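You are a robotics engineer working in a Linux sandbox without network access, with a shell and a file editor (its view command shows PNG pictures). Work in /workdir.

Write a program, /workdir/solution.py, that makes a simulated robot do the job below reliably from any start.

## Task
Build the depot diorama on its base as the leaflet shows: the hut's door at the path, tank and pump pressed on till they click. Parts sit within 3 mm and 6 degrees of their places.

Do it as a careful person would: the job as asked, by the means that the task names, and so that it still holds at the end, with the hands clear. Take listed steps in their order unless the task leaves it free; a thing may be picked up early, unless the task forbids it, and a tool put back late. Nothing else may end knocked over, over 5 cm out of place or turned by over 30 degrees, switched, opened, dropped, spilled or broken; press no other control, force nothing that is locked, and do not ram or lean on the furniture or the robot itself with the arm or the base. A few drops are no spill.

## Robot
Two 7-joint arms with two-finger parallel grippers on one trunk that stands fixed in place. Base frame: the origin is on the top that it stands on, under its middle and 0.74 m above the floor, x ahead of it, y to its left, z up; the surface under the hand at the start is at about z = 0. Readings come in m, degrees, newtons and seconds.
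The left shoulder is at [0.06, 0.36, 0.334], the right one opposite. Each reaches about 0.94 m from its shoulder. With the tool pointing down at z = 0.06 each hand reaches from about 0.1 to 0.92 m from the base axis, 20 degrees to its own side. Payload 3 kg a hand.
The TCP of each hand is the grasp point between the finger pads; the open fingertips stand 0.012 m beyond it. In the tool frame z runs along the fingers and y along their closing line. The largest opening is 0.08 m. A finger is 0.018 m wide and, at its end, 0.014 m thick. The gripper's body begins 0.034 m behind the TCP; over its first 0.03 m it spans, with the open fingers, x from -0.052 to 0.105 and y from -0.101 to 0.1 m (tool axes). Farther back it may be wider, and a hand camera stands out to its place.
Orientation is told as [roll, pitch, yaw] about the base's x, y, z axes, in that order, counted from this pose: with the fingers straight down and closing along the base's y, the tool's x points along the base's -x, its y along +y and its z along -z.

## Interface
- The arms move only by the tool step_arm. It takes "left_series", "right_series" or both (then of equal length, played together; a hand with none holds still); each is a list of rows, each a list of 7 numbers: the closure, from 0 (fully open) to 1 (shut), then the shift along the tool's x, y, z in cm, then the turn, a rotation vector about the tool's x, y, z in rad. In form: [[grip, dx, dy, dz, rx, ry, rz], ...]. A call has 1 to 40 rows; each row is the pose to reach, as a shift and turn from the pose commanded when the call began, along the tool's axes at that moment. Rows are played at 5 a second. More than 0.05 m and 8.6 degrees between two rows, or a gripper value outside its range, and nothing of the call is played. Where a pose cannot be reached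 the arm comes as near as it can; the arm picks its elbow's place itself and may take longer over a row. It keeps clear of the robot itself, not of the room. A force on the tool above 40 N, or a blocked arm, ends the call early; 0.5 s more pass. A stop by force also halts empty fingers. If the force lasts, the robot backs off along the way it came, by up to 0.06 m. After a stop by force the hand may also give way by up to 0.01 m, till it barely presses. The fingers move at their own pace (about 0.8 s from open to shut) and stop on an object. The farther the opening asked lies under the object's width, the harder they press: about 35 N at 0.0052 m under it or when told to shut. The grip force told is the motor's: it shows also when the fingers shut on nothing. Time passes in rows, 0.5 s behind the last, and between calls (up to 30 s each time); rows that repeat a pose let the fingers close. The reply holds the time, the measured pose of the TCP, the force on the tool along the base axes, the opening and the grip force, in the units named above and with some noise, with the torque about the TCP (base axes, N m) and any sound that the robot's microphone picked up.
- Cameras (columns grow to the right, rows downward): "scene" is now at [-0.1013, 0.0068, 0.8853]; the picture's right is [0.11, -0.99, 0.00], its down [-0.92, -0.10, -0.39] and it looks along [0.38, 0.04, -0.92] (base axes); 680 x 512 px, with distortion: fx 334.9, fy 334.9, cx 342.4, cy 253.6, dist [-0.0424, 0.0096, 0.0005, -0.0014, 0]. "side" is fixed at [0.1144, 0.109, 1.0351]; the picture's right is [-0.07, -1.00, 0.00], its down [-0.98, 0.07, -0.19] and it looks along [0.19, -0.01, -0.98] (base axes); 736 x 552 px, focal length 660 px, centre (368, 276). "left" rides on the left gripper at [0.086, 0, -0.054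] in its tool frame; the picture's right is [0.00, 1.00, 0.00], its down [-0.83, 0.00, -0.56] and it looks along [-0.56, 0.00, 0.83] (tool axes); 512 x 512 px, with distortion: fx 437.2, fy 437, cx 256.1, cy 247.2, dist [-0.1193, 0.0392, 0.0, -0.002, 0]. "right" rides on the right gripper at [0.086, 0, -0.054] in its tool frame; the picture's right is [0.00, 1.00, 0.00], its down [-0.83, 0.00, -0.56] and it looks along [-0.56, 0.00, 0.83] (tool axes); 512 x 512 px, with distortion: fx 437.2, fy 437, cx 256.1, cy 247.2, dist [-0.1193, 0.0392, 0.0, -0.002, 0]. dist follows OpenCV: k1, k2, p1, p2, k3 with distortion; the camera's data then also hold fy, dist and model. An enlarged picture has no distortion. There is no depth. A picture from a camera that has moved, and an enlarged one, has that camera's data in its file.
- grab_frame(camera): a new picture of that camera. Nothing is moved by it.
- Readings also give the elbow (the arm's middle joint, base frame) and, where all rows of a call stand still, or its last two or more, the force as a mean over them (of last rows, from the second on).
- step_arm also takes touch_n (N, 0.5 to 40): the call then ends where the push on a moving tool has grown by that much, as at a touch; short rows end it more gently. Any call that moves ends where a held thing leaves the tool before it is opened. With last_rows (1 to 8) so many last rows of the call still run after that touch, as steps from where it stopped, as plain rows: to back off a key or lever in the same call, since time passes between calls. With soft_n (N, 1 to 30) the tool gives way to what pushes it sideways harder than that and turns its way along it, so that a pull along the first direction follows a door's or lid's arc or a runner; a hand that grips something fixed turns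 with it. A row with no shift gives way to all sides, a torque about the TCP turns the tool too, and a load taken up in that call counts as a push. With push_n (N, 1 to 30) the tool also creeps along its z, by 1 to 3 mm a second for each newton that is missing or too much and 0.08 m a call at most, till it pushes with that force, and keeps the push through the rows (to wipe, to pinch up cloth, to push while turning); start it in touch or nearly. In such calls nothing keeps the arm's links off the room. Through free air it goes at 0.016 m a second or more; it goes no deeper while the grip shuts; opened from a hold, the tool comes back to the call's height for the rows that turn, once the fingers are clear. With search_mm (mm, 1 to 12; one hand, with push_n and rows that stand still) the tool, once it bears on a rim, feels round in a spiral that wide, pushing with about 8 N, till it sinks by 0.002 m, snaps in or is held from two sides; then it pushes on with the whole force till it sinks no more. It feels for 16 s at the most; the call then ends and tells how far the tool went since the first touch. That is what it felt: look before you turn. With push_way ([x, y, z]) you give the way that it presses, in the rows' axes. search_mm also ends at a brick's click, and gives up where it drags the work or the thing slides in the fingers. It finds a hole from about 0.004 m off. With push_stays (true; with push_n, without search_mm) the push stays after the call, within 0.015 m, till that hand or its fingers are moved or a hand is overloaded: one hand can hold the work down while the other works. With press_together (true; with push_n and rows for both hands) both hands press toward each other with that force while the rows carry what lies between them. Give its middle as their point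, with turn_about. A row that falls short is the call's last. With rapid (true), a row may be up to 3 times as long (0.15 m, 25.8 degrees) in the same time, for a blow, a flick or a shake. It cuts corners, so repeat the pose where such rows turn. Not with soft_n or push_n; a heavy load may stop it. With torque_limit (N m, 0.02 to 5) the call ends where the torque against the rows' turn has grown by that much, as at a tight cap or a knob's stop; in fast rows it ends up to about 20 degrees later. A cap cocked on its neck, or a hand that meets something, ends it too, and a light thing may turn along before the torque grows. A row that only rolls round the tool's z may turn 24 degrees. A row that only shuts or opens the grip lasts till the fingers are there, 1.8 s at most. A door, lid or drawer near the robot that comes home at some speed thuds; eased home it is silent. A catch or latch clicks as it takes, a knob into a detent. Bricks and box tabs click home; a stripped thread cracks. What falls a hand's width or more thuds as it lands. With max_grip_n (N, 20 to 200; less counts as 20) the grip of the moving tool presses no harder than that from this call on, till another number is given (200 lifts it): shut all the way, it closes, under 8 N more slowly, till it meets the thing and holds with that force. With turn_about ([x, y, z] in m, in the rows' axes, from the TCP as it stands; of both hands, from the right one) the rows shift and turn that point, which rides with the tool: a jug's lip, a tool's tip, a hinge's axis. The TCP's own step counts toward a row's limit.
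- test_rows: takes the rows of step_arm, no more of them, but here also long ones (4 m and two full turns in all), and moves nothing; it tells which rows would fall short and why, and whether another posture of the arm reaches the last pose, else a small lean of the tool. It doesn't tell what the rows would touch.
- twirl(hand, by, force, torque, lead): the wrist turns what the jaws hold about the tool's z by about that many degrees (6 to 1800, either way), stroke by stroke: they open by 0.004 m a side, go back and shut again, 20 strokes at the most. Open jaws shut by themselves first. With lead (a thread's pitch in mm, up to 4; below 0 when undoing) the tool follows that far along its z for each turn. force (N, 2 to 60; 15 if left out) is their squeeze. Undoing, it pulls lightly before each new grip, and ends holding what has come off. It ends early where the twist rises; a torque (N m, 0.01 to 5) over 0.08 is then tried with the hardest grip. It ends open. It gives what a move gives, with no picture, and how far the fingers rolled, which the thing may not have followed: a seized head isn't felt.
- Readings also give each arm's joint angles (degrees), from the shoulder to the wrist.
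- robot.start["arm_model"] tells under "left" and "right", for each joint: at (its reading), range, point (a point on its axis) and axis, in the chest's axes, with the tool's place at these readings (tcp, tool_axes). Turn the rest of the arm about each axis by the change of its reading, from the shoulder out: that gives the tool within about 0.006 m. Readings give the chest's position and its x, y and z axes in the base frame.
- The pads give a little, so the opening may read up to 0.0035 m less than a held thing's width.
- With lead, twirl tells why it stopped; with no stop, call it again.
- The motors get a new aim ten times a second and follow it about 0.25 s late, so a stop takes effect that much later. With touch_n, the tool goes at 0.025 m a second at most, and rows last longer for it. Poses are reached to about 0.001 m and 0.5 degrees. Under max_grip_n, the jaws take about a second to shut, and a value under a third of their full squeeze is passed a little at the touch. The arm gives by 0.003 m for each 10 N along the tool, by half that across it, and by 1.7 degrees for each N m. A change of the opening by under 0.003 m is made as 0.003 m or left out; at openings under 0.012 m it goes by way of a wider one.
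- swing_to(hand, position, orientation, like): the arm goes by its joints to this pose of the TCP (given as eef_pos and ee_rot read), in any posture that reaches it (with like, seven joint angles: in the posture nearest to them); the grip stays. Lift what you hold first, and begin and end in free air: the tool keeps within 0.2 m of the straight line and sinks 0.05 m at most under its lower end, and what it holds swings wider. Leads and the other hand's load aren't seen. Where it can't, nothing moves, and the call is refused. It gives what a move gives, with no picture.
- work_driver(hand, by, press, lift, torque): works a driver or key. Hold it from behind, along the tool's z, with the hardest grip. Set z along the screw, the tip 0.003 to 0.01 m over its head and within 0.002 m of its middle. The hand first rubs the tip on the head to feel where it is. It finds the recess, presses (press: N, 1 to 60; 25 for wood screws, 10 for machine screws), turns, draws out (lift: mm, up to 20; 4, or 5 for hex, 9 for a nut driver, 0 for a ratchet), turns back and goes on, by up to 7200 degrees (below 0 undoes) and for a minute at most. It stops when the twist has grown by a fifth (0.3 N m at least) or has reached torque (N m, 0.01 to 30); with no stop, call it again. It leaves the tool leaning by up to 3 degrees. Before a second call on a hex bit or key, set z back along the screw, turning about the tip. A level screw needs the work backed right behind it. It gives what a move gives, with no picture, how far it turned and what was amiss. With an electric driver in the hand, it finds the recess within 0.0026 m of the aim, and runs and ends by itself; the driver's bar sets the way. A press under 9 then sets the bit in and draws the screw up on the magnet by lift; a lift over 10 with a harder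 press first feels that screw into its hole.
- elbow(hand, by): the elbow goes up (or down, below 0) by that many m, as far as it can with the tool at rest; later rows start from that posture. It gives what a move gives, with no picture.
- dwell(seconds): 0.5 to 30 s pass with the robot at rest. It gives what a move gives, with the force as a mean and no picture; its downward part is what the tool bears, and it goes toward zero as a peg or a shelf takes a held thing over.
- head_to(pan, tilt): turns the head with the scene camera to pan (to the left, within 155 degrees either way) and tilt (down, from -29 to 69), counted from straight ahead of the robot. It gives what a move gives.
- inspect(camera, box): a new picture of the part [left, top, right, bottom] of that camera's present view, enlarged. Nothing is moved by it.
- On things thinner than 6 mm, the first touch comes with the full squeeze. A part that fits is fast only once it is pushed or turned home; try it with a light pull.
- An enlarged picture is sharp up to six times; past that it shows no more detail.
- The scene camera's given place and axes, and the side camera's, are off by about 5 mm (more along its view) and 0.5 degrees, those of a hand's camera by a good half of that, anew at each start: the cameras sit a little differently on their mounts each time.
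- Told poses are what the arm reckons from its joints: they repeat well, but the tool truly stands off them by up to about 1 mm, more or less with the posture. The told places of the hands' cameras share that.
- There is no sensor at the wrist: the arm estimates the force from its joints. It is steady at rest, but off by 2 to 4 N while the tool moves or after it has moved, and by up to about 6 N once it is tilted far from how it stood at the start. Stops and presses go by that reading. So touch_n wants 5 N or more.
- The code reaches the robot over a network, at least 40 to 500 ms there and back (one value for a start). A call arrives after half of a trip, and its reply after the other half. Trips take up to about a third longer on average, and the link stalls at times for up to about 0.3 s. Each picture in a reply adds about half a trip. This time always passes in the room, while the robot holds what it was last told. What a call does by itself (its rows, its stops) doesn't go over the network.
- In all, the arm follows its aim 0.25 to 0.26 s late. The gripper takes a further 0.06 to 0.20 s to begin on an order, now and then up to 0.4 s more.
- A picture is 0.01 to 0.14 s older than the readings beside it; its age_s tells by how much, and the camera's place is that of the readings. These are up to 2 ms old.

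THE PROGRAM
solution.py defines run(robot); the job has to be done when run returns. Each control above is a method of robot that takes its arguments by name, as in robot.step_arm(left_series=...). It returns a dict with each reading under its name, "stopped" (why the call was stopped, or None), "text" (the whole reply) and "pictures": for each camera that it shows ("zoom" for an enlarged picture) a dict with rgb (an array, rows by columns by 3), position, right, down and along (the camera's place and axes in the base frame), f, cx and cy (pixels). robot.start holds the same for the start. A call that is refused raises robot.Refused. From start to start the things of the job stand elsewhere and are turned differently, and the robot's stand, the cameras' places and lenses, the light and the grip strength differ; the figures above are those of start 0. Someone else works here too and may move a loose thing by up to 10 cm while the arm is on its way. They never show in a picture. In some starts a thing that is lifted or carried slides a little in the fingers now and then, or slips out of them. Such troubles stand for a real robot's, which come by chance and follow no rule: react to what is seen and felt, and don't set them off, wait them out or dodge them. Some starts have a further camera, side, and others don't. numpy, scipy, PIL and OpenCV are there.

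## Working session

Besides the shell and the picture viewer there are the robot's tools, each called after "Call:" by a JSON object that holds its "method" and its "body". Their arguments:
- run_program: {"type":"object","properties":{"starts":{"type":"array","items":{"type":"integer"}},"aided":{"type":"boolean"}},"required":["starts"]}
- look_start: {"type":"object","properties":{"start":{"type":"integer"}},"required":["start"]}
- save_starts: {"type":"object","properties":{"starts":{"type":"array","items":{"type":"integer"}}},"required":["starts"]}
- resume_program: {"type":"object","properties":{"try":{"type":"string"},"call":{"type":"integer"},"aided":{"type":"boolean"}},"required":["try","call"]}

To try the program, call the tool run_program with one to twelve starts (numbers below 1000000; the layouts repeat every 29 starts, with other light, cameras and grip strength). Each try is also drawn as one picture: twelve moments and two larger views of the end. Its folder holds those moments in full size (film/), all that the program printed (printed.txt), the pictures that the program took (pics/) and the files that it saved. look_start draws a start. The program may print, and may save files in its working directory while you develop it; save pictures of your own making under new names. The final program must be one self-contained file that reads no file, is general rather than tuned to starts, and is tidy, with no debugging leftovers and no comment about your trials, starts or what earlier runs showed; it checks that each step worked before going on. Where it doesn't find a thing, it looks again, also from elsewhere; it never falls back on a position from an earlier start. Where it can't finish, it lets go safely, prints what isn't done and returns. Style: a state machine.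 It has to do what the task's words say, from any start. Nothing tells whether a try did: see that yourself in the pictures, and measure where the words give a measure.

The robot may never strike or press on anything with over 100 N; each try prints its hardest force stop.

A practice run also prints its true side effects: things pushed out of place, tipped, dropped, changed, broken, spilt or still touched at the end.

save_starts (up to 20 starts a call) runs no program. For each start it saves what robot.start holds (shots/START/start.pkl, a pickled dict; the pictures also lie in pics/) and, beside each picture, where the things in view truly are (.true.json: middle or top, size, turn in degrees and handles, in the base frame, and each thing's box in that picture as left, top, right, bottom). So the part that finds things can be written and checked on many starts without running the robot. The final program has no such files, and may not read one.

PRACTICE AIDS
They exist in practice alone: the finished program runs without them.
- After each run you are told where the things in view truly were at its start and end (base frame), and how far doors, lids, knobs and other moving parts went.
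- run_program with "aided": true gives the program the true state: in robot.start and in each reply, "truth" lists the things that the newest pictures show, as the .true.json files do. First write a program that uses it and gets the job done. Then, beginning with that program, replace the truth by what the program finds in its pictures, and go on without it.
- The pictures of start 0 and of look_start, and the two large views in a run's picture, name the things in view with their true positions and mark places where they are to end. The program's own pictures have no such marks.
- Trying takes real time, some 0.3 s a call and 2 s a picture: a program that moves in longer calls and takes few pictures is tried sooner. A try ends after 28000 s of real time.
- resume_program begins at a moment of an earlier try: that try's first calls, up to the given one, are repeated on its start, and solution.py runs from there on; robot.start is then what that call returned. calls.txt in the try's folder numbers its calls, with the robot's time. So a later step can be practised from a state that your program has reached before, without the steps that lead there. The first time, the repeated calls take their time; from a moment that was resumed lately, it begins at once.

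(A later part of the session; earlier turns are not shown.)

View /workdir/runs/002_start1/pics/000_side.png

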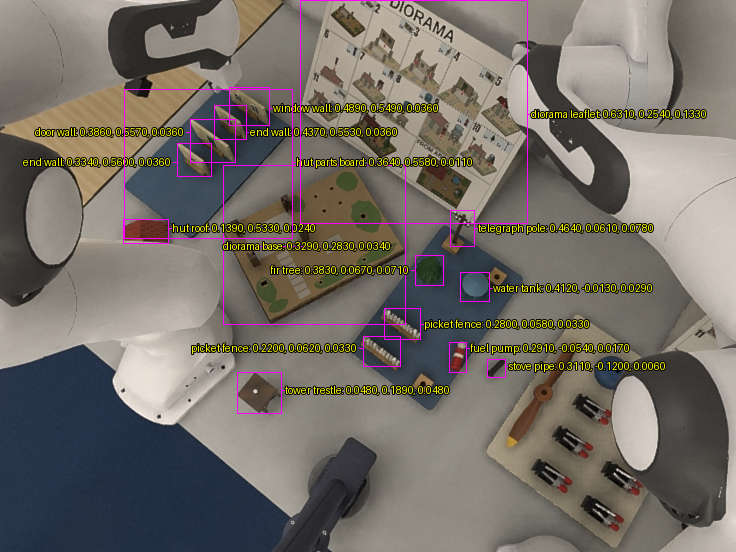

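```bash
cd /workdir; mkdir -p dev; cat > dev/survey.py <<'E'
import json,glob,collections,pickle
T={}
for s in range(40):
    seen=[]
    for c in ['side','scene','left','right']:
        try: d=json.load(open(f'shots/{s}/pics/000_{c}.true.json'))
        except: continue
        for t in d['things']:
            k=(t['name'],tuple(t['centre']))
            if k not in [x[0] for x in seen]: seen.append((k,t))
    T[s]=[x[1] for x in seen]
pickle.dump(T,open('dev/truth0.pkl','wb'))
names=sorted({t['name'] for s in T for t in T[s]})
print(names)
for n in names:
    print('==',n)
    for s in list(range(29))+[29,30]:
        print(s,' | '.join(f"{t['centre']} y{t['yaw']} t{t['tilt']}" + (str({k:v for k,v in t.items() if k not in ('name','centre','size','yaw','tilt','foot_top_z','box')} or '')) for t in T[s] if t['name']==n))
E
python3 dev/survey.py
```

```text
['diorama base', 'diorama leaflet', 'door wall', 'end wall', 'engine cylinder', 'fir tree', 'fuel pump', 'hut parts board', 'hut roof', 'nose case', 'picket fence', 'propeller', 'stove pipe', 'telegraph pole', 'tower trestle', 'water tank', 'window wall', 'yard parts board']
== diorama base
0 [0.341, 0.143, 0.034] y-98.0 t0
1 [0.329, 0.283, 0.034] y-28.0 t0
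2 [0.394, 0.287, 0.034] y-90.0 t0
3 [0.343, 0.056, 0.034] y-92.0 t0
4 [0.357, 0.032, 0.034] y-92.0 t0
5 [0.362, 0.365, 0.034] y168.0 t0
6 [0.365, 0.435, 0.034] y-96.0 t0
7 [0.329, 0.083, 0.034] y-176.0 t0
8 [0.38, 0.065, 0.034] y-92.0 t0
9 [0.398, 0.073, 0.034] y-92.0 t0
10 [0.307, 0.139, 0.034] y-176.0 t0
11 [0.27, 0.298, 0.034] y-92.0 t0
12 [0.229, 0.581, 0.034] y-162.0 t0
13 [0.298, 0.296, 0.034] y-89.0 t0
14 [0.375, 0.165, 0.034] y-83.0 t0
15 [0.361, 0.13, 0.034] y-84.0 t0
16 [0.377, 0.103, 0.034] y-101.0 t0
17 [0.402, 0.193, 0.034] y-105.0 t0
18 [0.376, 0.297, 0.034] y-88.0 t0
19 [0.342, 0.028, 0.034] y170.0 t0
20 [0.393, 0.053, 0.034] y-100.0 t0
21 [0.359, 0.07, 0.034] y87.0 t0
22 [0.326, 0.02, 0.034] y-97.0 t0
23 [0.367, 0.127, 0.034] y-95.0 t0
24 [0.334, 0.182, 0.034] y-83.0 t0
25 [0.324, 0.441, 0.034] y-83.0 t0
26 [0.319, 0.376, 0.034] y-79.0 t0
27 [0.388, 0.484, 0.034] y-94.0 t0
28 [0.393, 0.16, 0.034] y-94.0 t0
29 [0.341, 0.143, 0.034] y-98.0 t0
30 [0.328, 0.283, 0.034] y-28.0 t0
== diorama leaflet
0 [0.622, 0.11, 0.133] y-97.0 t0
1 [0.631, 0.254, 0.133] y-93.0 t0
2 [0.632, 0.281, 0.133] y-94.0 t0
3 [0.635, -0.012, 0.133] y-88.0 t0
4 [0.638, 0.016, 0.133] y-94.0 t0
5 [0.648, 0.355, 0.133] y-90.0 t0
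6 [0.667, 0.394, 0.133] y-94.0 t0
7 [0.62, 0.165, 0.133] y-82.0 t0
8 [0.637, 0.062, 0.133] y-88.0 t0
9 [0.641, 0.112, 0.133] y-88.0 t0
10 [0.615, 0.139, 0.133] y-87.0 t0
11 [0.567, 0.377, 0.133] y-85.0 t0
12 
13 [0.573, 0.358, 0.133] y-84.0 t0
14 [0.618, 0.168, 0.133] y-86.0 t0
15 [0.635, 0.112, 0.133] y-93.0 t0
16 [0.634, 0.095, 0.133] y-96.0 t0
17 [0.646, 0.115, 0.133] y-95.0 t0
18 [0.612, 0.279, 0.133] y-89.0 t0
19 [0.624, -0.031, 0.133] y-95.0 t0
20 [0.64, 0.028, 0.133] y-90.0 t0
21 [0.624, 0.068, 0.133] y-86.0 t0
22 [0.654, -0.003, 0.133] y-93.0 t0
23 [0.635, 0.117, 0.133] y-98.0 t0
24 [0.613, 0.332, 0.133] y-87.0 t0
25 [0.598, 0.459, 0.133] y-84.0 t0
26 [0.59, 0.389, 0.133] y-90.0 t0
27 [0.631, 0.434, 0.133] y-95.0 t0
28 [0.649, 0.194, 0.133] y-91.0 t0
29 [0.622, 0.11, 0.133] y-97.0 t0
30 [0.631, 0.255, 0.133] y-93.0 t0
== door wall
0 [0.353, 0.423, 0.036] y-94.0 t0
1 [0.386, 0.557, 0.036] y-94.0 t0
2 [0.357, 0.549, 0.036] y-94.0 t0
3 [0.38, 0.317, 0.036] y-89.0 t0
4 [0.343, 0.321, 0.036] y-98.0 t0
5 [0.365, 0.618, 0.036] y-94.0 t0
6 [0.426, 0.68, 0.036] y-94.0 t0
7 [0.313, 0.328, 0.036] y-89.0 t0
8 [0.345, 0.318, 0.036] y-89.0 t0
9 [0.359, 0.324, 0.036] y-88.0 t0
10 [0.319, 0.405, 0.036] y-85.0 t0
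11 [0.298, 0.592, 0.036] y-88.0 t0
12 [0.324, 0.836, 0.036] y-87.0 t0
13 [0.273, 0.576, 0.036] y-82.0 t0
14 [0.358, 0.416, 0.036] y-86.0 t0
15 [0.388, 0.392, 0.036] y-93.0 t0
16 [0.404, 0.364, 0.036] y-95.0 t0
17 [0.37, 0.482, 0.036] y-92.0 t0
18 [0.317, 0.556, 0.036] y-94.0 t0
19 [0.391, 0.25, 0.036] y-97.0 t0
20 [0.314, 0.33, 0.036] y-89.0 t0
21 [0.333, 0.326, 0.036] y-88.0 t0
22 [0.41, 0.275, 0.036] y-94.0 t0
23 [0.385, 0.402, 0.036] y-91.0 t0
24 [0.327, 0.455, 0.036] y-86.0 t0
25 [0.319, 0.724, 0.036] y-84.0 t0
26 [0.336, 0.646, 0.036] y-88.0 t0
27 [0.409, 0.75, 0.036] y-98.0 t0
28 [0.358, 0.427, 0.036] y-93.0 t0
29 [0.353, 0.423, 0.036] y-94.0 t0
30 [0.385, 0.557, 0.036] y-94.0 t0
== end wall
0 [0.302, 0.427, 0.036] y-94.0 t0 | [0.405, 0.42, 0.036] y-94.0 t0
1 [0.334, 0.56, 0.036] y-94.0 t0 | [0.437, 0.553, 0.036] y-94.0 t0
2 [0.305, 0.553, 0.036] y-94.0 t0 | [0.409, 0.545, 0.036] y-94.0 t0
3 [0.328, 0.316, 0.036] y-89.0 t0 | [0.432, 0.318, 0.036] y-89.0 t0
4 [0.292, 0.328, 0.036] y-98.0 t0 | [0.395, 0.314, 0.036] y-98.0 t0
5 [0.313, 0.621, 0.036] y-94.0 t0 | [0.417, 0.614, 0.036] y-94.0 t0
6 [0.374, 0.684, 0.036] y-94.0 t0 | [0.478, 0.676, 0.036] y-94.0 t0
7 [0.261, 0.327, 0.036] y-89.0 t0 | [0.365, 0.33, 0.036] y-89.0 t0
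8 [0.293, 0.317, 0.036] y-89.0 t0 | [0.397, 0.319, 0.036] y-89.0 t0
9 [0.307, 0.323, 0.036] y-88.0 t0 | [0.411, 0.326, 0.036] y-88.0 t0
10 [0.267, 0.401, 0.036] y-85.0 t0 | [0.371, 0.409, 0.036] y-85.0 t0
11 [0.246, 0.59, 0.036] y-88.0 t0 | [0.35, 0.594, 0.036] y-88.0 t0
12 [0.272, 0.833, 0.036] y-87.0 t0 | [0.375, 0.839, 0.036] y-87.0 t0
13 [0.222, 0.569, 0.036] y-82.0 t0 | [0.325, 0.583, 0.036] y-82.0 t0
14 [0.306, 0.413, 0.036] y-86.0 t0 | [0.409, 0.42, 0.036] y-86.0 t0
15 [0.336, 0.394, 0.036] y-93.0 t0 | [0.44, 0.39, 0.036] y-93.0 t0
16 [0.352, 0.368, 0.036] y-95.0 t0 | [0.456, 0.359, 0.036] y-95.0 t0
17 [0.318, 0.484, 0.036] y-92.0 t0 | [0.422, 0.481, 0.036] y-92.0 t0
18 [0.265, 0.56, 0.036] y-94.0 t0 | [0.368, 0.553, 0.036] y-94.0 t0
19 [0.339, 0.256, 0.036] y-97.0 t0 | [0.442, 0.244, 0.036] y-97.0 t0
20 [0.262, 0.329, 0.036] y-89.0 t0 | [0.366, 0.332, 0.036] y-89.0 t0
21 [0.281, 0.325, 0.036] y-88.0 t0 | [0.385, 0.328, 0.036] y-88.0 t0
22 [0.358, 0.278, 0.036] y-94.0 t0 | [0.462, 0.272, 0.036] y-94.0 t0
23 [0.333, 0.402, 0.036] y-91.0 t0 | [0.437, 0.401, 0.036] y-91.0 t0
24 [0.275, 0.451, 0.036] y-86.0 t0 | [0.379, 0.458, 0.036] y-86.0 t0
25 [0.267, 0.718, 0.036] y-84.0 t0 | [0.37, 0.729, 0.036] y-84.0 t0
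26 [0.284, 0.645, 0.036] y-88.0 t0 | [0.388, 0.648, 0.036] y-88.0 t0
27 [0.357, 0.757, 0.036] y-98.0 t0 | [0.46, 0.742, 0.036] y-98.0 t0
28 [0.306, 0.429, 0.036] y-93.0 t0 | [0.41, 0.425, 0.036] y-93.0 t0
29 [0.302, 0.427, 0.036] y-94.0 t0 | [0.405, 0.42, 0.036] y-94.0 t0
30 [0.333, 0.56, 0.036] y-94.0 t0 | [0.437, 0.553, 0.036] y-94.0 t0
== engine cylinder
0 
1 
2 
3 
4 
5 
6 
7 
8 
9 
10 
11 
12 [0.457, -0.089, 0.024] y-86.0 t0
13 
14 
15 
16 
17 
18 
19 
20 
21 
22 
23 
24 
25 
26 
27 
28 
29 
30 
== fir tree
0 [0.423, -0.205, 0.071] y12.0 t0
1 [0.383, 0.067, 0.071] y6.0 t0
2 [0.553, -0.051, 0.063] y58.0 t0
3 [0.422, -0.156, 0.071] y-113.0 t0
4 [0.574, -0.339, 0.063] y-179.0 t0
5 [0.149, 0.083, 0.063] y-25.0 t0
6 [0.447, 0.003, 0.063] y-7.0 t0
7 [0.123, -0.039, 0.063] y-152.0 t0
8 [0.327, -0.17, 0.071] y-88.0 t0
9 [0.638, -0.172, 0.063] y-17.0 t0
10 [0.421, -0.251, 0.063] y-84.0 t0
11 [0.458, -0.017, 0.071] y19.0 t0
12 [0.434, 0.266, 0.071] y-86.0 t0
13 [0.552, 0.056, 0.063] y136.0 t0
14 [0.616, -0.118, 0.063] y-44.0 t0
15 [0.39, -0.285, 0.063] y114.0 t0
16 [0.502, -0.326, 0.063] y-38.0 t0
17 [0.129, 0.071, 0.063] y-107.0 t0
18 [0.546, 0.013, 0.063] y61.0 t0
19 [0.619, -0.343, 0.063] y-148.0 t0
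20 [0.638, -0.25, 0.063] y-107.0 t0
21 [0.583, -0.228, 0.063] y-135.0 t0
22 [0.128, -0.132, 0.063] y48.0 t0
23 [0.351, -0.08, 0.071] y174.0 t0
24 [0.599, -0.088, 0.063] y-35.0 t0
25 [0.261, 0.056, 0.063] y-32.0 t0
26 [0.161, -0.028, 0.063] y-110.0 t0
27 [0.182, 0.103, 0.071] y72.0 t0
28 [0.516, -0.236, 0.063] y-162.0 t0
29 [0.423, -0.205, 0.071] y12.0 t0
30 [0.383, 0.067, 0.071] y6.0 t0
== fuel pump
0 [0.045, -0.116, 0.009] y-166.0 t91
1 [0.291, -0.054, 0.017] y102.0 t91
2 [0.129, 0.008, 0.009] y-164.0 t91
3 [0.307, -0.264, 0.034] y-89.0 t0
4 [0.269, -0.266, 0.017] y122.0 t92
5 [0.283, 0.157, 0.017] y55.0 t92
6 [0.28, 0.164, 0.017] y-90.0 t92
7 [0.358, -0.212, 0.017] y-72.0 t92
8 [0.237, -0.28, 0.034] y-85.0 t0
9 [0.334, -0.266, 0.017] y-5.0 t92
10 [0.152, -0.112, 0.009] y9.0 t91
11 [0.225, -0.039, 0.017] y108.0 t92
12 [0.115, 0.243, 0.009] y128.0 t91
13 [0.275, -0.017, 0.034] y-84.0 t0
14 [0.267, -0.19, 0.017] y-130.0 t92
15 [0.12, -0.096, 0.009] y126.0 t91
16 [0.26, -0.223, 0.017] y152.0 t92
17 [0.27, -0.201, 0.009] y81.0 t91
18 [0.241, -0.038, 0.017] y-109.0 t92
19 [0.203, -0.143, 0.009] y125.0 t91
20 [0.342, -0.181, 0.017] y-39.0 t91
21 [0.275, -0.19, 0.017] y73.0 t92
22 [0.198, -0.263, 0.013] y-167.0 t83
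23 [0.156, -0.071, 0.009] y162.0 t91
24 [0.344, -0.077, 0.017] y-10.0 t91
25 [0.326, 0.15, 0.017] y-45.0 t92
26 [0.3, 0.067, 0.017] y90.0 t92
27 [0.254, 0.123, 0.017] y50.0 t91
28 [0.27, -0.116, 0.017] y-92.0 t92
29 [0.045, -0.116, 0.009] y-166.0 t91
30 [0.291, -0.054, 0.017] y102.0 t91
== hut parts board
0 
1 [0.364, 0.558, 0.011] y-94.0 t0
2 [0.335, 0.551, 0.011] y-94.0 t0
3 
4 
5 
6 
7 
8 
9 
10 [0.297, 0.403, 0.011] y-85.0 t0
11 [0.276, 0.591, 0.011] y-88.0 t0
12 
13 
14 
15 
16 
17 
18 [0.295, 0.558, 0.011] y-94.0 t0
19 
20 
21 
22 
23 
24 [0.305, 0.453, 0.011] y-86.0 t0
25 
26 
27 
28 [0.336, 0.428, 0.011] y-93.0 t0
29 [0.332, 0.425, 0.011] y-94.0 t0
30 [0.363, 0.558, 0.011] y-94.0 t0
== hut roof
0 [0.118, 0.164, 0.024] y141.0 t0
1 [0.139, 0.533, 0.024] y39.0 t0
2 [0.215, 0.516, 0.032] y-19.0 t0
3 [0.112, 0.2, 0.024] y50.0 t0
4 [0.134, 0.059, 0.024] y97.0 t0
5 [0.171, 0.594, 0.029] y77.0 t9
6 [0.162, 0.657, 0.024] y175.0 t0
7 [0.186, 0.386, 0.032] y-88.0 t0
8 [0.096, 0.217, 0.024] y48.0 t0
9 [0.235, 0.39, 0.032] y176.0 t0
10 [0.205, 0.374, 0.032] y87.0 t0
11 
12 [0.111, 0.87, 0.028] y61.0 t5
13 [0.13, 0.515, 0.032] y-70.0 t0
14 [0.16, 0.146, 0.024] y-20.0 t0
15 [0.196, 0.459, 0.029] y-64.0 t7
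16 [0.12, 0.163, 0.024] y47.0 t0
17 [0.224, 0.473, 0.032] y-7.0 t0
18 
19 [0.12, 0.172, 0.024] y114.0 t0
20 [0.587, 0.371, 0.024] y-82.0 t0
21 [0.134, -0.025, 0.024] y-164.0 t0
22 [0.134, 0.136, 0.024] y80.0 t0
23 [0.25, 0.5, 0.031] y131.0 t8
24 [0.164, 0.49, 0.032] y-172.0 t0
25 [0.054, 0.578, 0.024] y135.0 t0
26 [0.016, 0.541, 0.024] y-117.0 t0
27 [0.135, 0.508, 0.024] y-52.0 t0
28 [0.151, 0.143, 0.024] y96.0 t0
29 [0.118, 0.164, 0.024] y141.0 t0
30 [0.139, 0.533, 0.024] y39.0 t0
== nose case
0 
1 
2 
3 [0.465, -0.515, 0.024] y-89.0 t0
4 [0.422, -0.537, 0.024] y-94.0 t0
5 
6 [0.436, -0.155, 0.024] y-95.0 t0
7 
8 
9 
10 
11 
12 [0.462, 0.007, 0.024] y-86.0 t0
13 
14 [0.482, -0.41, 0.024] y-86.0 t0
15 [0.436, -0.447, 0.024] y-93.0 t0
16 [0.403, -0.472, 0.024] y-95.0 t0
17 
18 
19 
20 
21 [0.468, -0.495, 0.024] y-87.0 t0
22 
23 [0.402, -0.445, 0.024] y-95.0 t0
24 
25 [0.474, -0.098, 0.024] y-84.0 t0
26 [0.432, -0.184, 0.024] y-88.0 t0
27 [0.414, -0.106, 0.024] y-96.0 t0
28 
29 
30 
== picket fence
0 [0.214, -0.064, 0.033] y-95.0 t0 | [0.274, -0.069, 0.033] y-95.0 t0
1 [0.22, 0.062, 0.033] y-94.0 t0 | [0.28, 0.058, 0.033] y-94.0 t0
2 [0.229, 0.082, 0.033] y-94.0 t0 | [0.289, 0.078, 0.033] y-94.0 t0
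3 [0.246, -0.175, 0.033] y-89.0 t0 | [0.306, -0.174, 0.033] y-89.0 t0
4 [0.234, -0.181, 0.033] y-94.0 t0 | [0.294, -0.186, 0.033] y-94.0 t0
5 [0.251, 0.127, 0.033] y-90.0 t0 | [0.311, 0.127, 0.033] y-90.0 t0
6 [0.252, 0.207, 0.033] y-95.0 t0 | [0.312, 0.202, 0.033] y-95.0 t0
7 [0.27, -0.155, 0.033] y-84.0 t0 | [0.329, -0.149, 0.033] y-84.0 t0
8 [0.17, -0.195, 0.033] y-85.0 t0 | [0.23, -0.191, 0.033] y-85.0 t0
9 [0.251, -0.198, 0.033] y-85.0 t0 | [0.311, -0.192, 0.033] y-85.0 t0
10 [0.225, -0.075, 0.033] y-89.0 t0 | [0.285, -0.075, 0.033] y-89.0 t0
11 [0.205, 0.072, 0.033] y-85.0 t0 | [0.265, 0.077, 0.033] y-85.0 t0
12 [0.224, 0.332, 0.033] y-86.0 t0 | [0.284, 0.337, 0.033] y-86.0 t0
13 [0.206, 0.067, 0.033] y-84.0 t0 | [0.266, 0.073, 0.033] y-84.0 t0
14 [0.185, -0.09, 0.033] y-87.0 t0 | [0.244, -0.087, 0.033] y-87.0 t0
15 [0.238, -0.097, 0.033] y-93.0 t0 | [0.298, -0.099, 0.033] y-93.0 t0
16 [0.219, -0.114, 0.033] y-95.0 t0 | [0.279, -0.119, 0.033] y-95.0 t0
17 [0.244, -0.019, 0.033] y-95.0 t0 | [0.304, -0.025, 0.033] y-95.0 t0
18 [0.212, 0.064, 0.033] y-88.0 t0 | [0.272, 0.066, 0.033] y-88.0 t0
19 [0.217, -0.221, 0.033] y-95.0 t0 | [0.276, -0.226, 0.033] y-95.0 t0
20 [0.246, -0.176, 0.033] y-90.0 t0 | [0.306, -0.177, 0.033] y-90.0 t0
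21 [0.238, -0.164, 0.033] y-87.0 t0 | [0.298, -0.161, 0.033] y-87.0 t0
22 [0.244, -0.203, 0.033] y-94.0 t0 | [0.304, -0.206, 0.033] y-94.0 t0
23 [0.221, -0.086, 0.033] y-95.0 t0 | [0.28, -0.092, 0.033] y-95.0 t0
24 [0.251, -0.061, 0.033] y-85.0 t0 | [0.31, -0.056, 0.033] y-85.0 t0
25 [0.226, 0.22, 0.033] y-84.0 t0 | [0.285, 0.226, 0.033] y-84.0 t0
26 [0.207, 0.15, 0.033] y-88.0 t0 | [0.267, 0.152, 0.033] y-88.0 t0
27 [0.212, 0.223, 0.033] y-92.0 t0 | [0.272, 0.221, 0.033] y-92.0 t0
28 [0.25, -0.05, 0.033] y-92.0 t0 | [0.31, -0.052, 0.033] y-92.0 t0
29 [0.214, -0.064, 0.033] y-95.0 t0 | [0.274, -0.069, 0.033] y-95.0 t0
30 [0.22, 0.062, 0.033] y-94.0 t0 | [0.28, 0.059, 0.033] y-94.0 t0
== propeller
0 
1 
2 
3 
4 
5 
6 
7 [0.407, -0.405, 0.016] y6.0 t0
8 [0.358, -0.428, 0.016] y0.0 t0
9 
10 
11 
12 
13 
14 
15 
16 
17 
18 
19 
20 [0.357, -0.44, 0.016] y0.0 t0
21 
22 [0.34, -0.472, 0.016] y-4.0 t0
23 
24 
25 
26 
27 
28 
29 
30 
== stove pipe
0 [0.491, -0.18, 0.011] y25.0 t71
1 [0.311, -0.12, 0.006] y70.0 t85
2 [0.24, 0.272, 0.007] y45.0 t85
3 [0.467, -0.37, 0.006] y-102.0 t85
4 [0.101, -0.225, 0.006] y-30.0 t85
5 [0.563, -0.058, 0.006] y-154.0 t85
6 [0.096, 0.171, 0.006] y81.0 t85
7 [0.48, -0.325, 0.006] y158.0 t85
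8 [0.536, -0.264, 0.006] y162.0 t85
9 [0.239, 0.054, 0.006] y-64.0 t85
10 [0.573, -0.156, 0.006] y-58.0 t85
11 [0.195, -0.133, 0.006] y-169.0 t85
12 [0.239, 0.134, 0.006] y-76.0 t85
13 [0.086, 0.225, 0.006] y128.0 t85
14 [0.179, -0.239, 0.006] y-172.0 t85
15 [0.608, -0.187, 0.006] y160.0 t85
16 [0.442, -0.187, 0.029] y110.0 t0
17 [0.189, 0.16, 0.006] y102.0 t85
18 [0.314, -0.118, 0.006] y-169.0 t85
19 [0.456, -0.432, 0.006] y167.0 t85
20 [0.146, -0.231, 0.006] y105.0 t85
21 [0.425, -0.366, 0.006] y-130.0 t85
22 [0.256, -0.402, 0.006] y-138.0 t85
23 [0.206, -0.27, 0.006] y126.0 t85
24 [0.281, -0.012, 0.029] y9.0 t0
25 [0.075, 0.137, 0.006] y123.0 t85
26 [0.291, -0.044, 0.006] y95.0 t85
27 [0.301, 0.253, 0.029] y89.0 t0
28 [0.457, -0.132, 0.029] y48.0 t0
29 [0.491, -0.18, 0.011] y25.0 t71
30 [0.311, -0.12, 0.006] y70.0 t85
== telegraph pole
0 [0.458, -0.071, 0.078] y-95.0 t0
1 [0.464, 0.061, 0.078] y-94.0 t0
2 [0.474, 0.079, 0.078] y-94.0 t0
3 [0.49, -0.157, 0.078] y-89.0 t0
4 [0.478, -0.186, 0.078] y-94.0 t0
5 [0.495, 0.14, 0.078] y-90.0 t0
6 [0.496, 0.201, 0.078] y-95.0 t0
7 [0.511, -0.117, 0.078] y-84.0 t0
8 [0.412, -0.162, 0.078] y-85.0 t0
9 [0.492, -0.161, 0.078] y-85.0 t0
10 [0.469, -0.058, 0.078] y-89.0 t0
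11 [0.447, 0.107, 0.078] y-85.0 t0
12 [0.467, 0.364, 0.078] y-86.0 t0
13 [0.447, 0.105, 0.078] y-84.0 t0
14 [0.428, -0.065, 0.078] y-87.0 t0
15 [0.482, -0.094, 0.078] y-93.0 t0
16 [0.463, -0.121, 0.078] y-95.0 t0
17 [0.488, -0.028, 0.078] y-95.0 t0
18 [0.455, 0.087, 0.078] y-88.0 t0
19 [0.461, -0.23, 0.078] y-95.0 t0
20 [0.49, -0.163, 0.078] y-90.0 t0
21 [0.481, -0.139, 0.078] y-87.0 t0
22 [0.489, -0.204, 0.078] y-94.0 t0
23 [0.465, -0.095, 0.078] y-95.0 t0
24 [0.493, -0.027, 0.078] y-85.0 t0
25 [0.467, 0.259, 0.078] y-84.0 t0
26 [0.451, 0.172, 0.078] y-88.0 t0
27 [0.456, 0.229, 0.078] y-92.0 t0
28 [0.495, -0.044, 0.078] y-92.0 t0
29 [0.458, -0.071, 0.078] y-95.0 t0
30 [0.464, 0.061, 0.078] y-94.0 t0
== tower trestle
0 [0.16, 0.008, 0.048] y146.0 t0
1 [0.048, 0.189, 0.048] y-4.0 t0
2 [0.177, 0.185, 0.048] y174.0 t0
3 [0.188, -0.068, 0.048] y-103.0 t0
4 [0.391, -0.364, 0.048] y80.0 t0
5 [0.117, -0.003, 0.048] y81.0 t0
6 [0.33, 0.019, 0.048] y-35.0 t0
7 [0.588, -0.311, 0.048] y-10.0 t0
8 [0.588, -0.208, 0.048] y-90.0 t0
9 [0.063, -0.107, 0.048] y-125.0 t0
10 [0.122, -0.178, 0.048] y-118.0 t0
11 [0.108, 0.088, 0.048] y99.0 t0
12 [0.471, 0.174, 0.048] y-60.0 t0
13 [0.044, 0.119, 0.048] y54.0 t0
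14 [0.145, 0.03, 0.048] y-159.0 t0
15 [0.454, -0.156, 0.056] y88.0 t0
16 [0.122, 0.004, 0.048] y-50.0 t0
17 [0.537, -0.189, 0.048] y-115.0 t0
18 [0.462, -0.113, 0.048] y-13.0 t0
19 [0.106, -0.164, 0.048] y-167.0 t0
20 [0.254, -0.334, 0.026] y-102.0 t95
21 [0.113, -0.152, 0.048] y42.0 t0
22 [0.113, 0.03, 0.048] y2.0 t0
23 [0.194, 0.088, 0.048] y33.0 t0
24 [0.367, -0.009, 0.056] y-117.0 t0
25 [0.033, 0.208, 0.043] y119.0 t152
26 [0.448, -0.018, 0.048] y-25.0 t0
27 [0.402, 0.211, 0.056] y-119.0 t0
28 [0.159, -0.214, 0.048] y63.0 t0
29 [0.16, 0.008, 0.048] y146.0 t0
30 [0.048, 0.189, 0.048] y-4.0 t0
== water tank
0 [0.342, -0.148, 0.029] y160.0 t0
1 [0.412, -0.013, 0.029] y121.0 t0
2 [0.349, 0.001, 0.029] y-99.0 t0
3 [0.357, -0.277, 0.029] y-7.0 t0
4 [0.408, -0.213, 0.029] y-66.0 t0
5 [0.37, 0.158, 0.029] y-94.0 t0
6 [0.442, 0.188, 0.029] y71.0 t0
7 [0.443, -0.218, 0.029] y5.0 t0
8 [0.319, -0.261, 0.029] y-100.0 t0
9 [0.421, -0.297, 0.029] y36.0 t0
10 [0.397, -0.124, 0.029] y162.0 t0
11 [0.325, -0.027, 0.029] y179.0 t0
12 [0.346, 0.275, 0.029] y74.0 t0
13 [0.338, -0.022, 0.029] y161.0 t0
14 [0.37, -0.171, 0.029] y-114.0 t0
15 [0.355, -0.18, 0.029] y-71.0 t0
16 [0.326, -0.228, 0.029] y-166.0 t0
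17 [0.344, -0.089, 0.029] y11.0 t0
18 [0.325, 0.067, 0.029] y137.0 t0
19 [0.413, -0.213, 0.029] y-168.0 t0
20 [0.371, -0.276, 0.029] y-73.0 t0
21 [0.401, -0.193, 0.029] y-74.0 t0
22 [0.275, -0.295, 0.029] y-94.0 t0
23 [0.25, -0.202, 0.029] y-58.0 t0
24 [0.405, -0.112, 0.029] y31.0 t0
25 [0.422, 0.18, 0.029] y-20.0 t0
26 [0.377, 0.074, 0.029] y-13.0 t0
27 [0.351, 0.102, 0.029] y29.0 t0
28 [0.376, -0.159, 0.029] y-95.0 t0
29 [0.342, -0.148, 0.029] y160.0 t0
30 [0.412, -0.013, 0.029] y121.0 t0
== window wall
0 [0.457, 0.416, 0.036] y-94.0 t0
1 [0.489, 0.549, 0.036] y-94.0 t0
2 [0.461, 0.541, 0.036] y-94.0 t0
3 [0.484, 0.319, 0.036] y-89.0 t0
4 [0.446, 0.307, 0.036] y-98.0 t0
5 [0.469, 0.61, 0.036] y-94.0 t0
6 [0.53, 0.672, 0.036] y-94.0 t0
7 [0.417, 0.331, 0.036] y-89.0 t0
8 [0.449, 0.32, 0.036] y-89.0 t0
9 [0.463, 0.327, 0.036] y-88.0 t0
10 [0.422, 0.414, 0.036] y-85.0 t0
11 [0.402, 0.596, 0.036] y-88.0 t0
12 [0.427, 0.842, 0.036] y-87.0 t0
13 [0.376, 0.59, 0.036] y-82.0 t0
14 [0.461, 0.423, 0.036] y-86.0 t0
15 [0.492, 0.387, 0.036] y-93.0 t0
16 [0.507, 0.355, 0.036] y-95.0 t0
17 [0.474, 0.479, 0.036] y-92.0 t0
18 [0.42, 0.55, 0.036] y-94.0 t0
19 [0.494, 0.238, 0.036] y-97.0 t0
20 [0.418, 0.333, 0.036] y-89.0 t0
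21 [0.437, 0.329, 0.036] y-88.0 t0
22 [0.514, 0.268, 0.036] y-94.0 t0
23 [0.489, 0.4, 0.036] y-91.0 t0
24 [0.431, 0.461, 0.036] y-86.0 t0
25 [0.422, 0.734, 0.036] y-84.0 t0
26 [0.439, 0.65, 0.036] y-88.0 t0
27 [0.512, 0.735, 0.036] y-98.0 t0
28 [0.462, 0.422, 0.036] y-93.0 t0
29 [0.457, 0.416, 0.036] y-94.0 t0
30 [0.489, 0.55, 0.036] y-94.0 t0
== yard parts board
0 [0.332, -0.112, 0.012] y-95.0 t0
1 
2 
3 
4 
5 [0.373, 0.088, 0.012] y-90.0 t0
6 
7 
8 
9 [0.376, -0.224, 0.012] y-85.0 t0
10 
11 [0.33, 0.045, 0.012] y-85.0 t0
12 
13 [0.331, 0.041, 0.012] y-84.0 t0
14 
15 
16 
17 [0.362, -0.068, 0.012] y-95.0 t0
18 [0.335, 0.03, 0.012] y-88.0 t0
19 [0.335, -0.27, 0.012] y-95.0 t0
20 
21 
22 
23 
24 
25 
26 
27 
28 
29 
30 
```

```bash
cd /workdir; cat > dev/mont.py <<'E'
import sys,cv2,numpy as np
def mont(files,out,cols=3,w=660,label=True):
    ims=[]
    for f in files:
        im=cv2.imread(f) if isinstance(f,str) else f
        h=int(im.shape[0]*w/im.shape[1])
        im=cv2.resize(im,(w,h),interpolation=cv2.INTER_AREA if w<im.shape[1] else cv2.INTER_CUBIC)
        if label and isinstance(f,str): cv2.putText(im,f[-34:],(3,14),0,0.45,(0,255,255),1)
        ims.append(im)
    H=max(i.shape[0] for i in ims)
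    ims=[np.pad(i,((0,H-i.shape[0]),(0,0),(0,0))) for i in ims]
    while len(ims)%cols: ims.append(np.zeros_like(ims[0]))
    cv2.imwrite(out,np.vstack([np.hstack(ims[i:i+cols]) for i in range(0,len(ims),cols)]))
if __name__=='__main__':
    mont(sys.argv[4:],sys.argv[1],int(sys.argv[2]),int(sys.argv[3]))
E
python3 dev/mont.py /tmp/m1.png 3 660 shots/{2,3,4,5,6,7,8,9,10}/pics/000_side.png
```

```text
(no output)
```

View /tmp/m1.png

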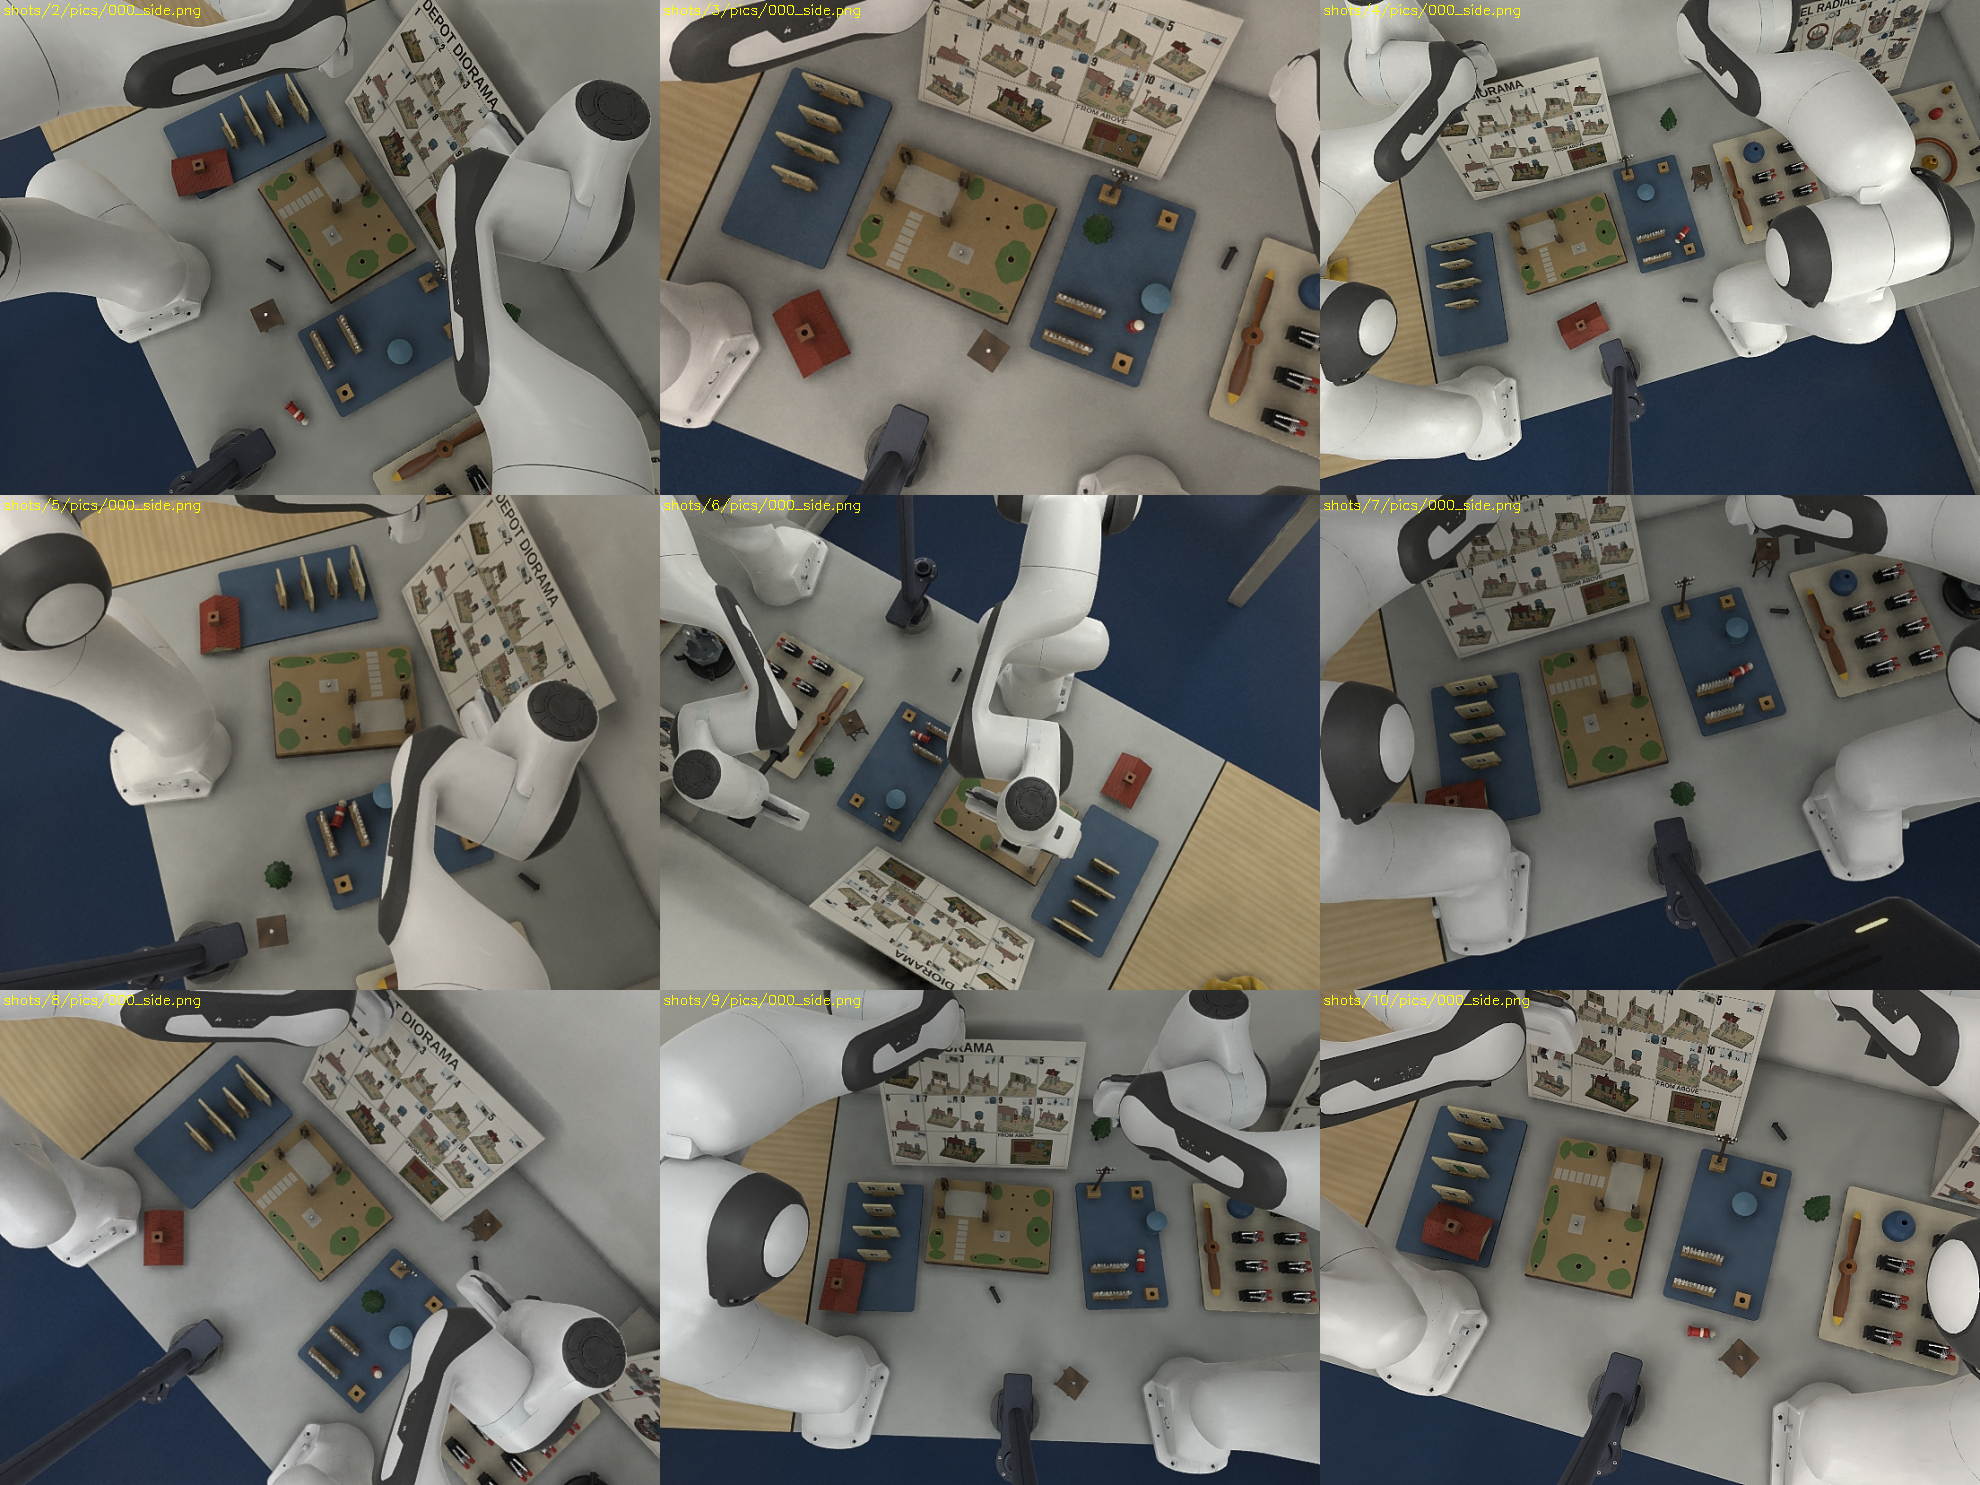

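```bash
cd /workdir; cat > solution.py <<'E'
import numpy as np, cv2, os, sys, time
def run(robot):
    print(os.getcwd(), os.listdir('.'), sys.version, os.cpu_count(), os.path.exists('/workdir/dev'))
    print([m for m in dir(robot) if not m.startswith('_')])
    r=robot.swing_to(hand='left',position=[0.25,0.70,0.35],orientation=[0,0,60])
    print(r['text'])
    r=robot.swing_to(hand='right',position=[0.25,-0.70,0.35],orientation=[0,0,-60])
    print(r['text'], r.keys())
    r=robot.head_to(pan=8,tilt=45)
    print(r['text'], r.keys(), r['pictures'].keys())
    r=robot.grab_frame(camera='scene')
    r=robot.grab_frame(camera='side')
    for box in ([275,170,345,240],[335,170,405,240],[275,225,345,295],[335,225,405,295]):
        r=robot.inspect(camera='scene',box=box)
    print(r['text'], {k:(v if k!='rgb' else v.shape) for k,v in r['pictures']['zoom'].items()})
    r=robot.inspect(camera='side',box=[230,180,440,350])
    print(r['text'], {k:(v if k!='rgb' else v.shape) for k,v in r['pictures']['zoom'].items()})
    print(r.get('truth'))
E
```

```text
(no output)
```

Call:
{"method": "run_program", "body": {"starts": [0], "aided": true}}

```text
start 0: the program ran to its end; ended at 7 s after 10 calls; force stops 0; side effects: none; picture: runs/004_start0/film.png
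truly, at the start (base frame, m): diorama base middle [0.341, 0.143, 0.034], turned -98.0 degrees; door wall middle [0.353, 0.423, 0.036], turned -94.0 degrees; window wall middle [0.457, 0.416, 0.036], turned -94.0 degrees; end wall middle [0.302, 0.427, 0.036], turned -94.0 degrees; end wall middle [0.405, 0.42, 0.036], turned -94.0 degrees; hut roof middle [0.118, 0.164, 0.024], turned 141.0 degrees; stove pipe middle [0.491, -0.18, 0.011], turned 25.0 degrees; tower trestle middle [0.16, 0.008, 0.048], turned 146.0 degrees; telegraph pole middle [0.458, -0.071, 0.078], turned -95.0 degrees; fir tree middle [0.423, -0.205, 0.071], turned 12.0 degrees; picket fence middle [0.214, -0.064, 0.033], turned -95.0 degrees; picket fence middle [0.274, -0.069, 0.033], turned -95.0 degrees; water tank middle [0.342, -0.148, 0.029], turned 160.0 degrees; fuel pump middle [0.045, -0.116, 0.009], turned -166.0 degrees; diorama leaflet middle [0.622, 0.11, 0.133], turned -97.0 degrees; yard parts board middle [0.332, -0.112, 0.012], turned -95.0 degrees
truly, at the end (base frame, m): diorama base middle [0.341, 0.143, 0.034], turned -98.0 degrees; door wall middle [0.353, 0.423, 0.036], turned -94.0 degrees; window wall middle [0.457, 0.416, 0.036], turned -94.0 degrees; end wall middle [0.302, 0.427, 0.036], turned -94.0 degrees; end wall middle [0.405, 0.42, 0.036], turned -94.0 degrees; hut roof middle [0.118, 0.164, 0.024], turned 141.0 degrees; stove pipe middle [0.491, -0.18, 0.011], turned 25.0 degrees; tower trestle middle [0.16, 0.008, 0.048], turned 146.0 degrees; telegraph pole middle [0.458, -0.071, 0.078], turned -95.0 degrees; fir tree middle [0.423, -0.205, 0.071], turned 12.0 degrees; picket fence middle [0.214, -0.064, 0.033], turned -95.0 degrees; picket fence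 middle [0.274, -0.069, 0.033], turned -95.0 degrees; water tank middle [0.342, -0.148, 0.029], turned 160.0 degrees; fuel pump middle [0.045, -0.116, 0.009], turned -166.0 degrees; engine cylinder middle [0.246, -0.504, 0.024], turned -95.0 degrees; engine cylinder middle [0.312, -0.51, 0.024], turned -95.0 degrees
: array([-0.069 , -0.9976,  0.    ]), 'down': array([-0.9787,  0.0677, -0.1937]), 'along': array([ 0.1932, -0.0134, -0.9811]), 'f': 2142.4, 'cx': 475.2, 'cy': 311.7, 'age_s': 0.093, 'rgb': (552, 736, 3)}
[{'name': 'diorama base', 'centre': [0.341, 0.143, 0.034], 'size': [0.28, 0.204, 0.068], 'yaw': -98.0, 'tilt': 0, 'foot_top_z': [0.0, 0.068]}, {'name': 'door wall', 'centre': [0.353, 0.423, 0.036], 'size': [0.094, 0.005, 0.056], 'yaw': -94.0, 'tilt': 0, 'foot_top_z': [0.008, 0.064]}, {'name': 'window wall', 'centre': [0.457, 0.416, 0.036], 'size': [0.094, 0.005, 0.056], 'yaw': -94.0, 'tilt': 0, 'foot_top_z': [0.008, 0.064]}, {'name': 'end wall', 'centre': [0.302, 0.427, 0.036], 'size': [0.062, 0.005, 0.056], 'yaw': -94.0, 'tilt': 0, 'foot_top_z': [0.008, 0.064]}, {'name': 'end wall', 'centre': [0.405, 0.42, 0.036], 'size': [0.062, 0.005, 0.056], 'yaw': -94.0, 'tilt': 0, 'foot_top_z': [0.008, 0.064]}, {'name': 'hut roof', 'centre': [0.118, 0.164, 0.024], 'size': [0.11, 0.078, 0.048], 'yaw': 141.0, 'tilt': 0, 'foot_top_z': [0.0, 0.048]}, {'name': 'stove pipe', 'centre': [0.491, -0.18, 0.011], 'size': [0.016, 0.016, 0.041], 'yaw': 25.0, 'tilt': 71, 'foot_top_z': [-0.005, 0.027]}, {'name': 'tower trestle', 'centre': [0.16, 0.008, 0.048], 'size': [0.046, 0.046, 0.095], 'yaw': 146.0, 'tilt': 0, 'foot_top_z': [0.0, 0.095]}, {'name': 'telegraph pole', 'centre': [0.458, -0.071, 0.078], 'size': [0.04, 0.008, 0.14], 'yaw': -95.0, 'tilt': 0, 'foot_top_z': [0.008, 0.148]},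 {'name': 'fir tree', 'centre': [0.423, -0.205, 0.071], 'size': [0.048, 0.048, 0.126], 'yaw': 12.0, 'tilt': 0, 'foot_top_z': [0.008, 0.134]}, {'name': 'picket fence', 'centre': [0.214, -0.064, 0.033], 'size': [0.074, 0.006, 0.05], 'yaw': -95.0, 'tilt': 0, 'foot_top_z': [0.008, 0.058]}, {'name': 'picket fence', 'centre': [0.274, -0.069, 0.033], 'size': [0.074, 0.006, 0.05], 'yaw': -95.0, 'tilt': 0, 'foot_top_z': [0.008, 0.058]}, {'name': 'water tank', 'centre': [0.342, -0.148, 0.029], 'size': [0.046, 0.046, 0.042], 'yaw': 160.0, 'tilt': 0, 'foot_top_z': [0.008, 0.05]}, {'name': 'fuel pump', 'centre': [0.045, -0.116, 0.009], 'size': [0.02, 0.02, 0.051], 'yaw': -166.0, 'tilt': 91, 'foot_top_z': [-0.004, 0.023]}, {'name': 'engine cylinder', 'centre': [0.246, -0.504, 0.024], 'size': [0.059, 0.028, 0.031], 'yaw': -95.0, 'tilt': 0, 'foot_top_z': [0.008, 0.039]}, {'name': 'engine cylinder', 'centre': [0.312, -0.51, 0.024], 'size': [0.059, 0.028, 0.031], 'yaw': -95.0, 'tilt': 0, 'foot_top_z': [0.008, 0.039]}]
```

```bash
cd /workdir; ls runs/004_start0 runs/004_start0/pics; cut -c1-400 runs/004_start0/printed.txt | grep -v '^left_\|^right_\|^chest' | head -50; cat runs/004_start0/calls.txt | cut -c1-200; python3 dev/mont.py /tmp/m1.png 2 680 runs/004_start0/pics/*_scene.png runs/004_start0/pics/*zoom*.png
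```

```text
runs/004_start0:
calls.txt
film
film.png
pics
printed.txt
solution.py

runs/004_start0/pics:
000_left.json
000_left.png
000_right.json
000_right.png
000_scene.json
000_scene.png
000_side.json
000_side.png
005_scene.json
005_scene.png
006_side.json
006_side.png
007_zoom.json
007_zoom.png
008_zoom.json
008_zoom.png
009_zoom.json
009_zoom.png
010_zoom.json
010_zoom.png
011_zoom.json
011_zoom.png
/workdir/runs/004_start0 ['.link', 'solution.py', 'printed.txt', 'pics'] 3.13.15 (main, Aug  5 2026, 12:25:43) [GCC 15.3.0] 2 True
['Refused', 'start']
clock: 1.8
head pan, tilt: [6.5, 67.4]
clock: 3.9
head pan, tilt: [6.5, 67.4] dict_keys(['stopped', 'text', 'clock', 'left_eef_pos', 'left_ee_rot', 'left_force', 'left_torque', 'left_opening', 'left_grasp_force', 'left_joint angles', 'left_elbow', 'right_eef_pos', 'right_ee_rot', 'right_force', 'right_torque', 'right_opening', 'right_grasp_force', 'right_joint angles', 'right_elbow', 'chest position', 'chest axes', 'head pan, tilt', 'truth', 'pic
clock: 5.3
head pan, tilt: [7.9, 45.0] dict_keys(['stopped', 'text', 'clock', 'left_eef_pos', 'left_ee_rot', 'left_force', 'left_torque', 'left_opening', 'left_grasp_force', 'left_joint angles', 'left_elbow', 'right_eef_pos', 'right_ee_rot', 'right_force', 'right_torque', 'right_opening', 'right_grasp_force', 'right_joint angles', 'right_elbow', 'chest position', 'chest axes', 'head pan, tilt', 'truth', 'pic
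7.31 times; it has an f, cx and cy of its own {'position': array([-0.077 ,  0.0115,  0.9135]), 'right': array([ 0.1376, -0.9905,  0.    ]), 'down': array([-0.7006, -0.0973, -0.7069]), 'along': array([ 0.7002,  0.0972, -0.7073]), 'f': 2449.7, 'cx': 137.6, 'cy': 209.4, 'age_s': 0.042, 'rgb': (513, 680, 3)}
3.25 times; it has an f, cx and cy of its own {'position': array([0.1144, 0.109 , 1.0351]), 'right': array([-0.069 , -0.9976,  0.    ]), 'down': array([-0.9787,  0.0677, -0.1937]), 'along': array([ 0.1932, -0.0134, -0.9811]), 'f': 2142.4, 'cx': 475.2, 'cy': 311.7, 'age_s': 0.093, 'rgb': (552, 736, 3)}
[{'name': 'diorama base', 'centre': [0.341, 0.143, 0.034], 'size': [0.28, 0.204, 0.068], 'yaw': -98.0, 'tilt': 0, 'foot_top_z': [0.0, 0.068]}, {'name': 'door wall', 'centre': [0.353, 0.423, 0.036], 'size': [0.094, 0.005, 0.056], 'yaw': -94.0, 'tilt': 0, 'foot_top_z': [0.008, 0.064]}, {'name': 'window wall', 'centre': [0.457, 0.416, 0.036], 'size': [0.094, 0.005, 0.056], 'yaw': -94.0, 'tilt': 0, 'f
1 1.8 s swing_to
2 3.9 s swing_to
3 5.3 s head_to
4 5.4 s grab_frame
5 5.6 s grab_frame
6 5.8 s inspect
7 6.0 s inspect
8 6.2 s inspect
9 6.4 s inspect
10 6.6 s inspect
```

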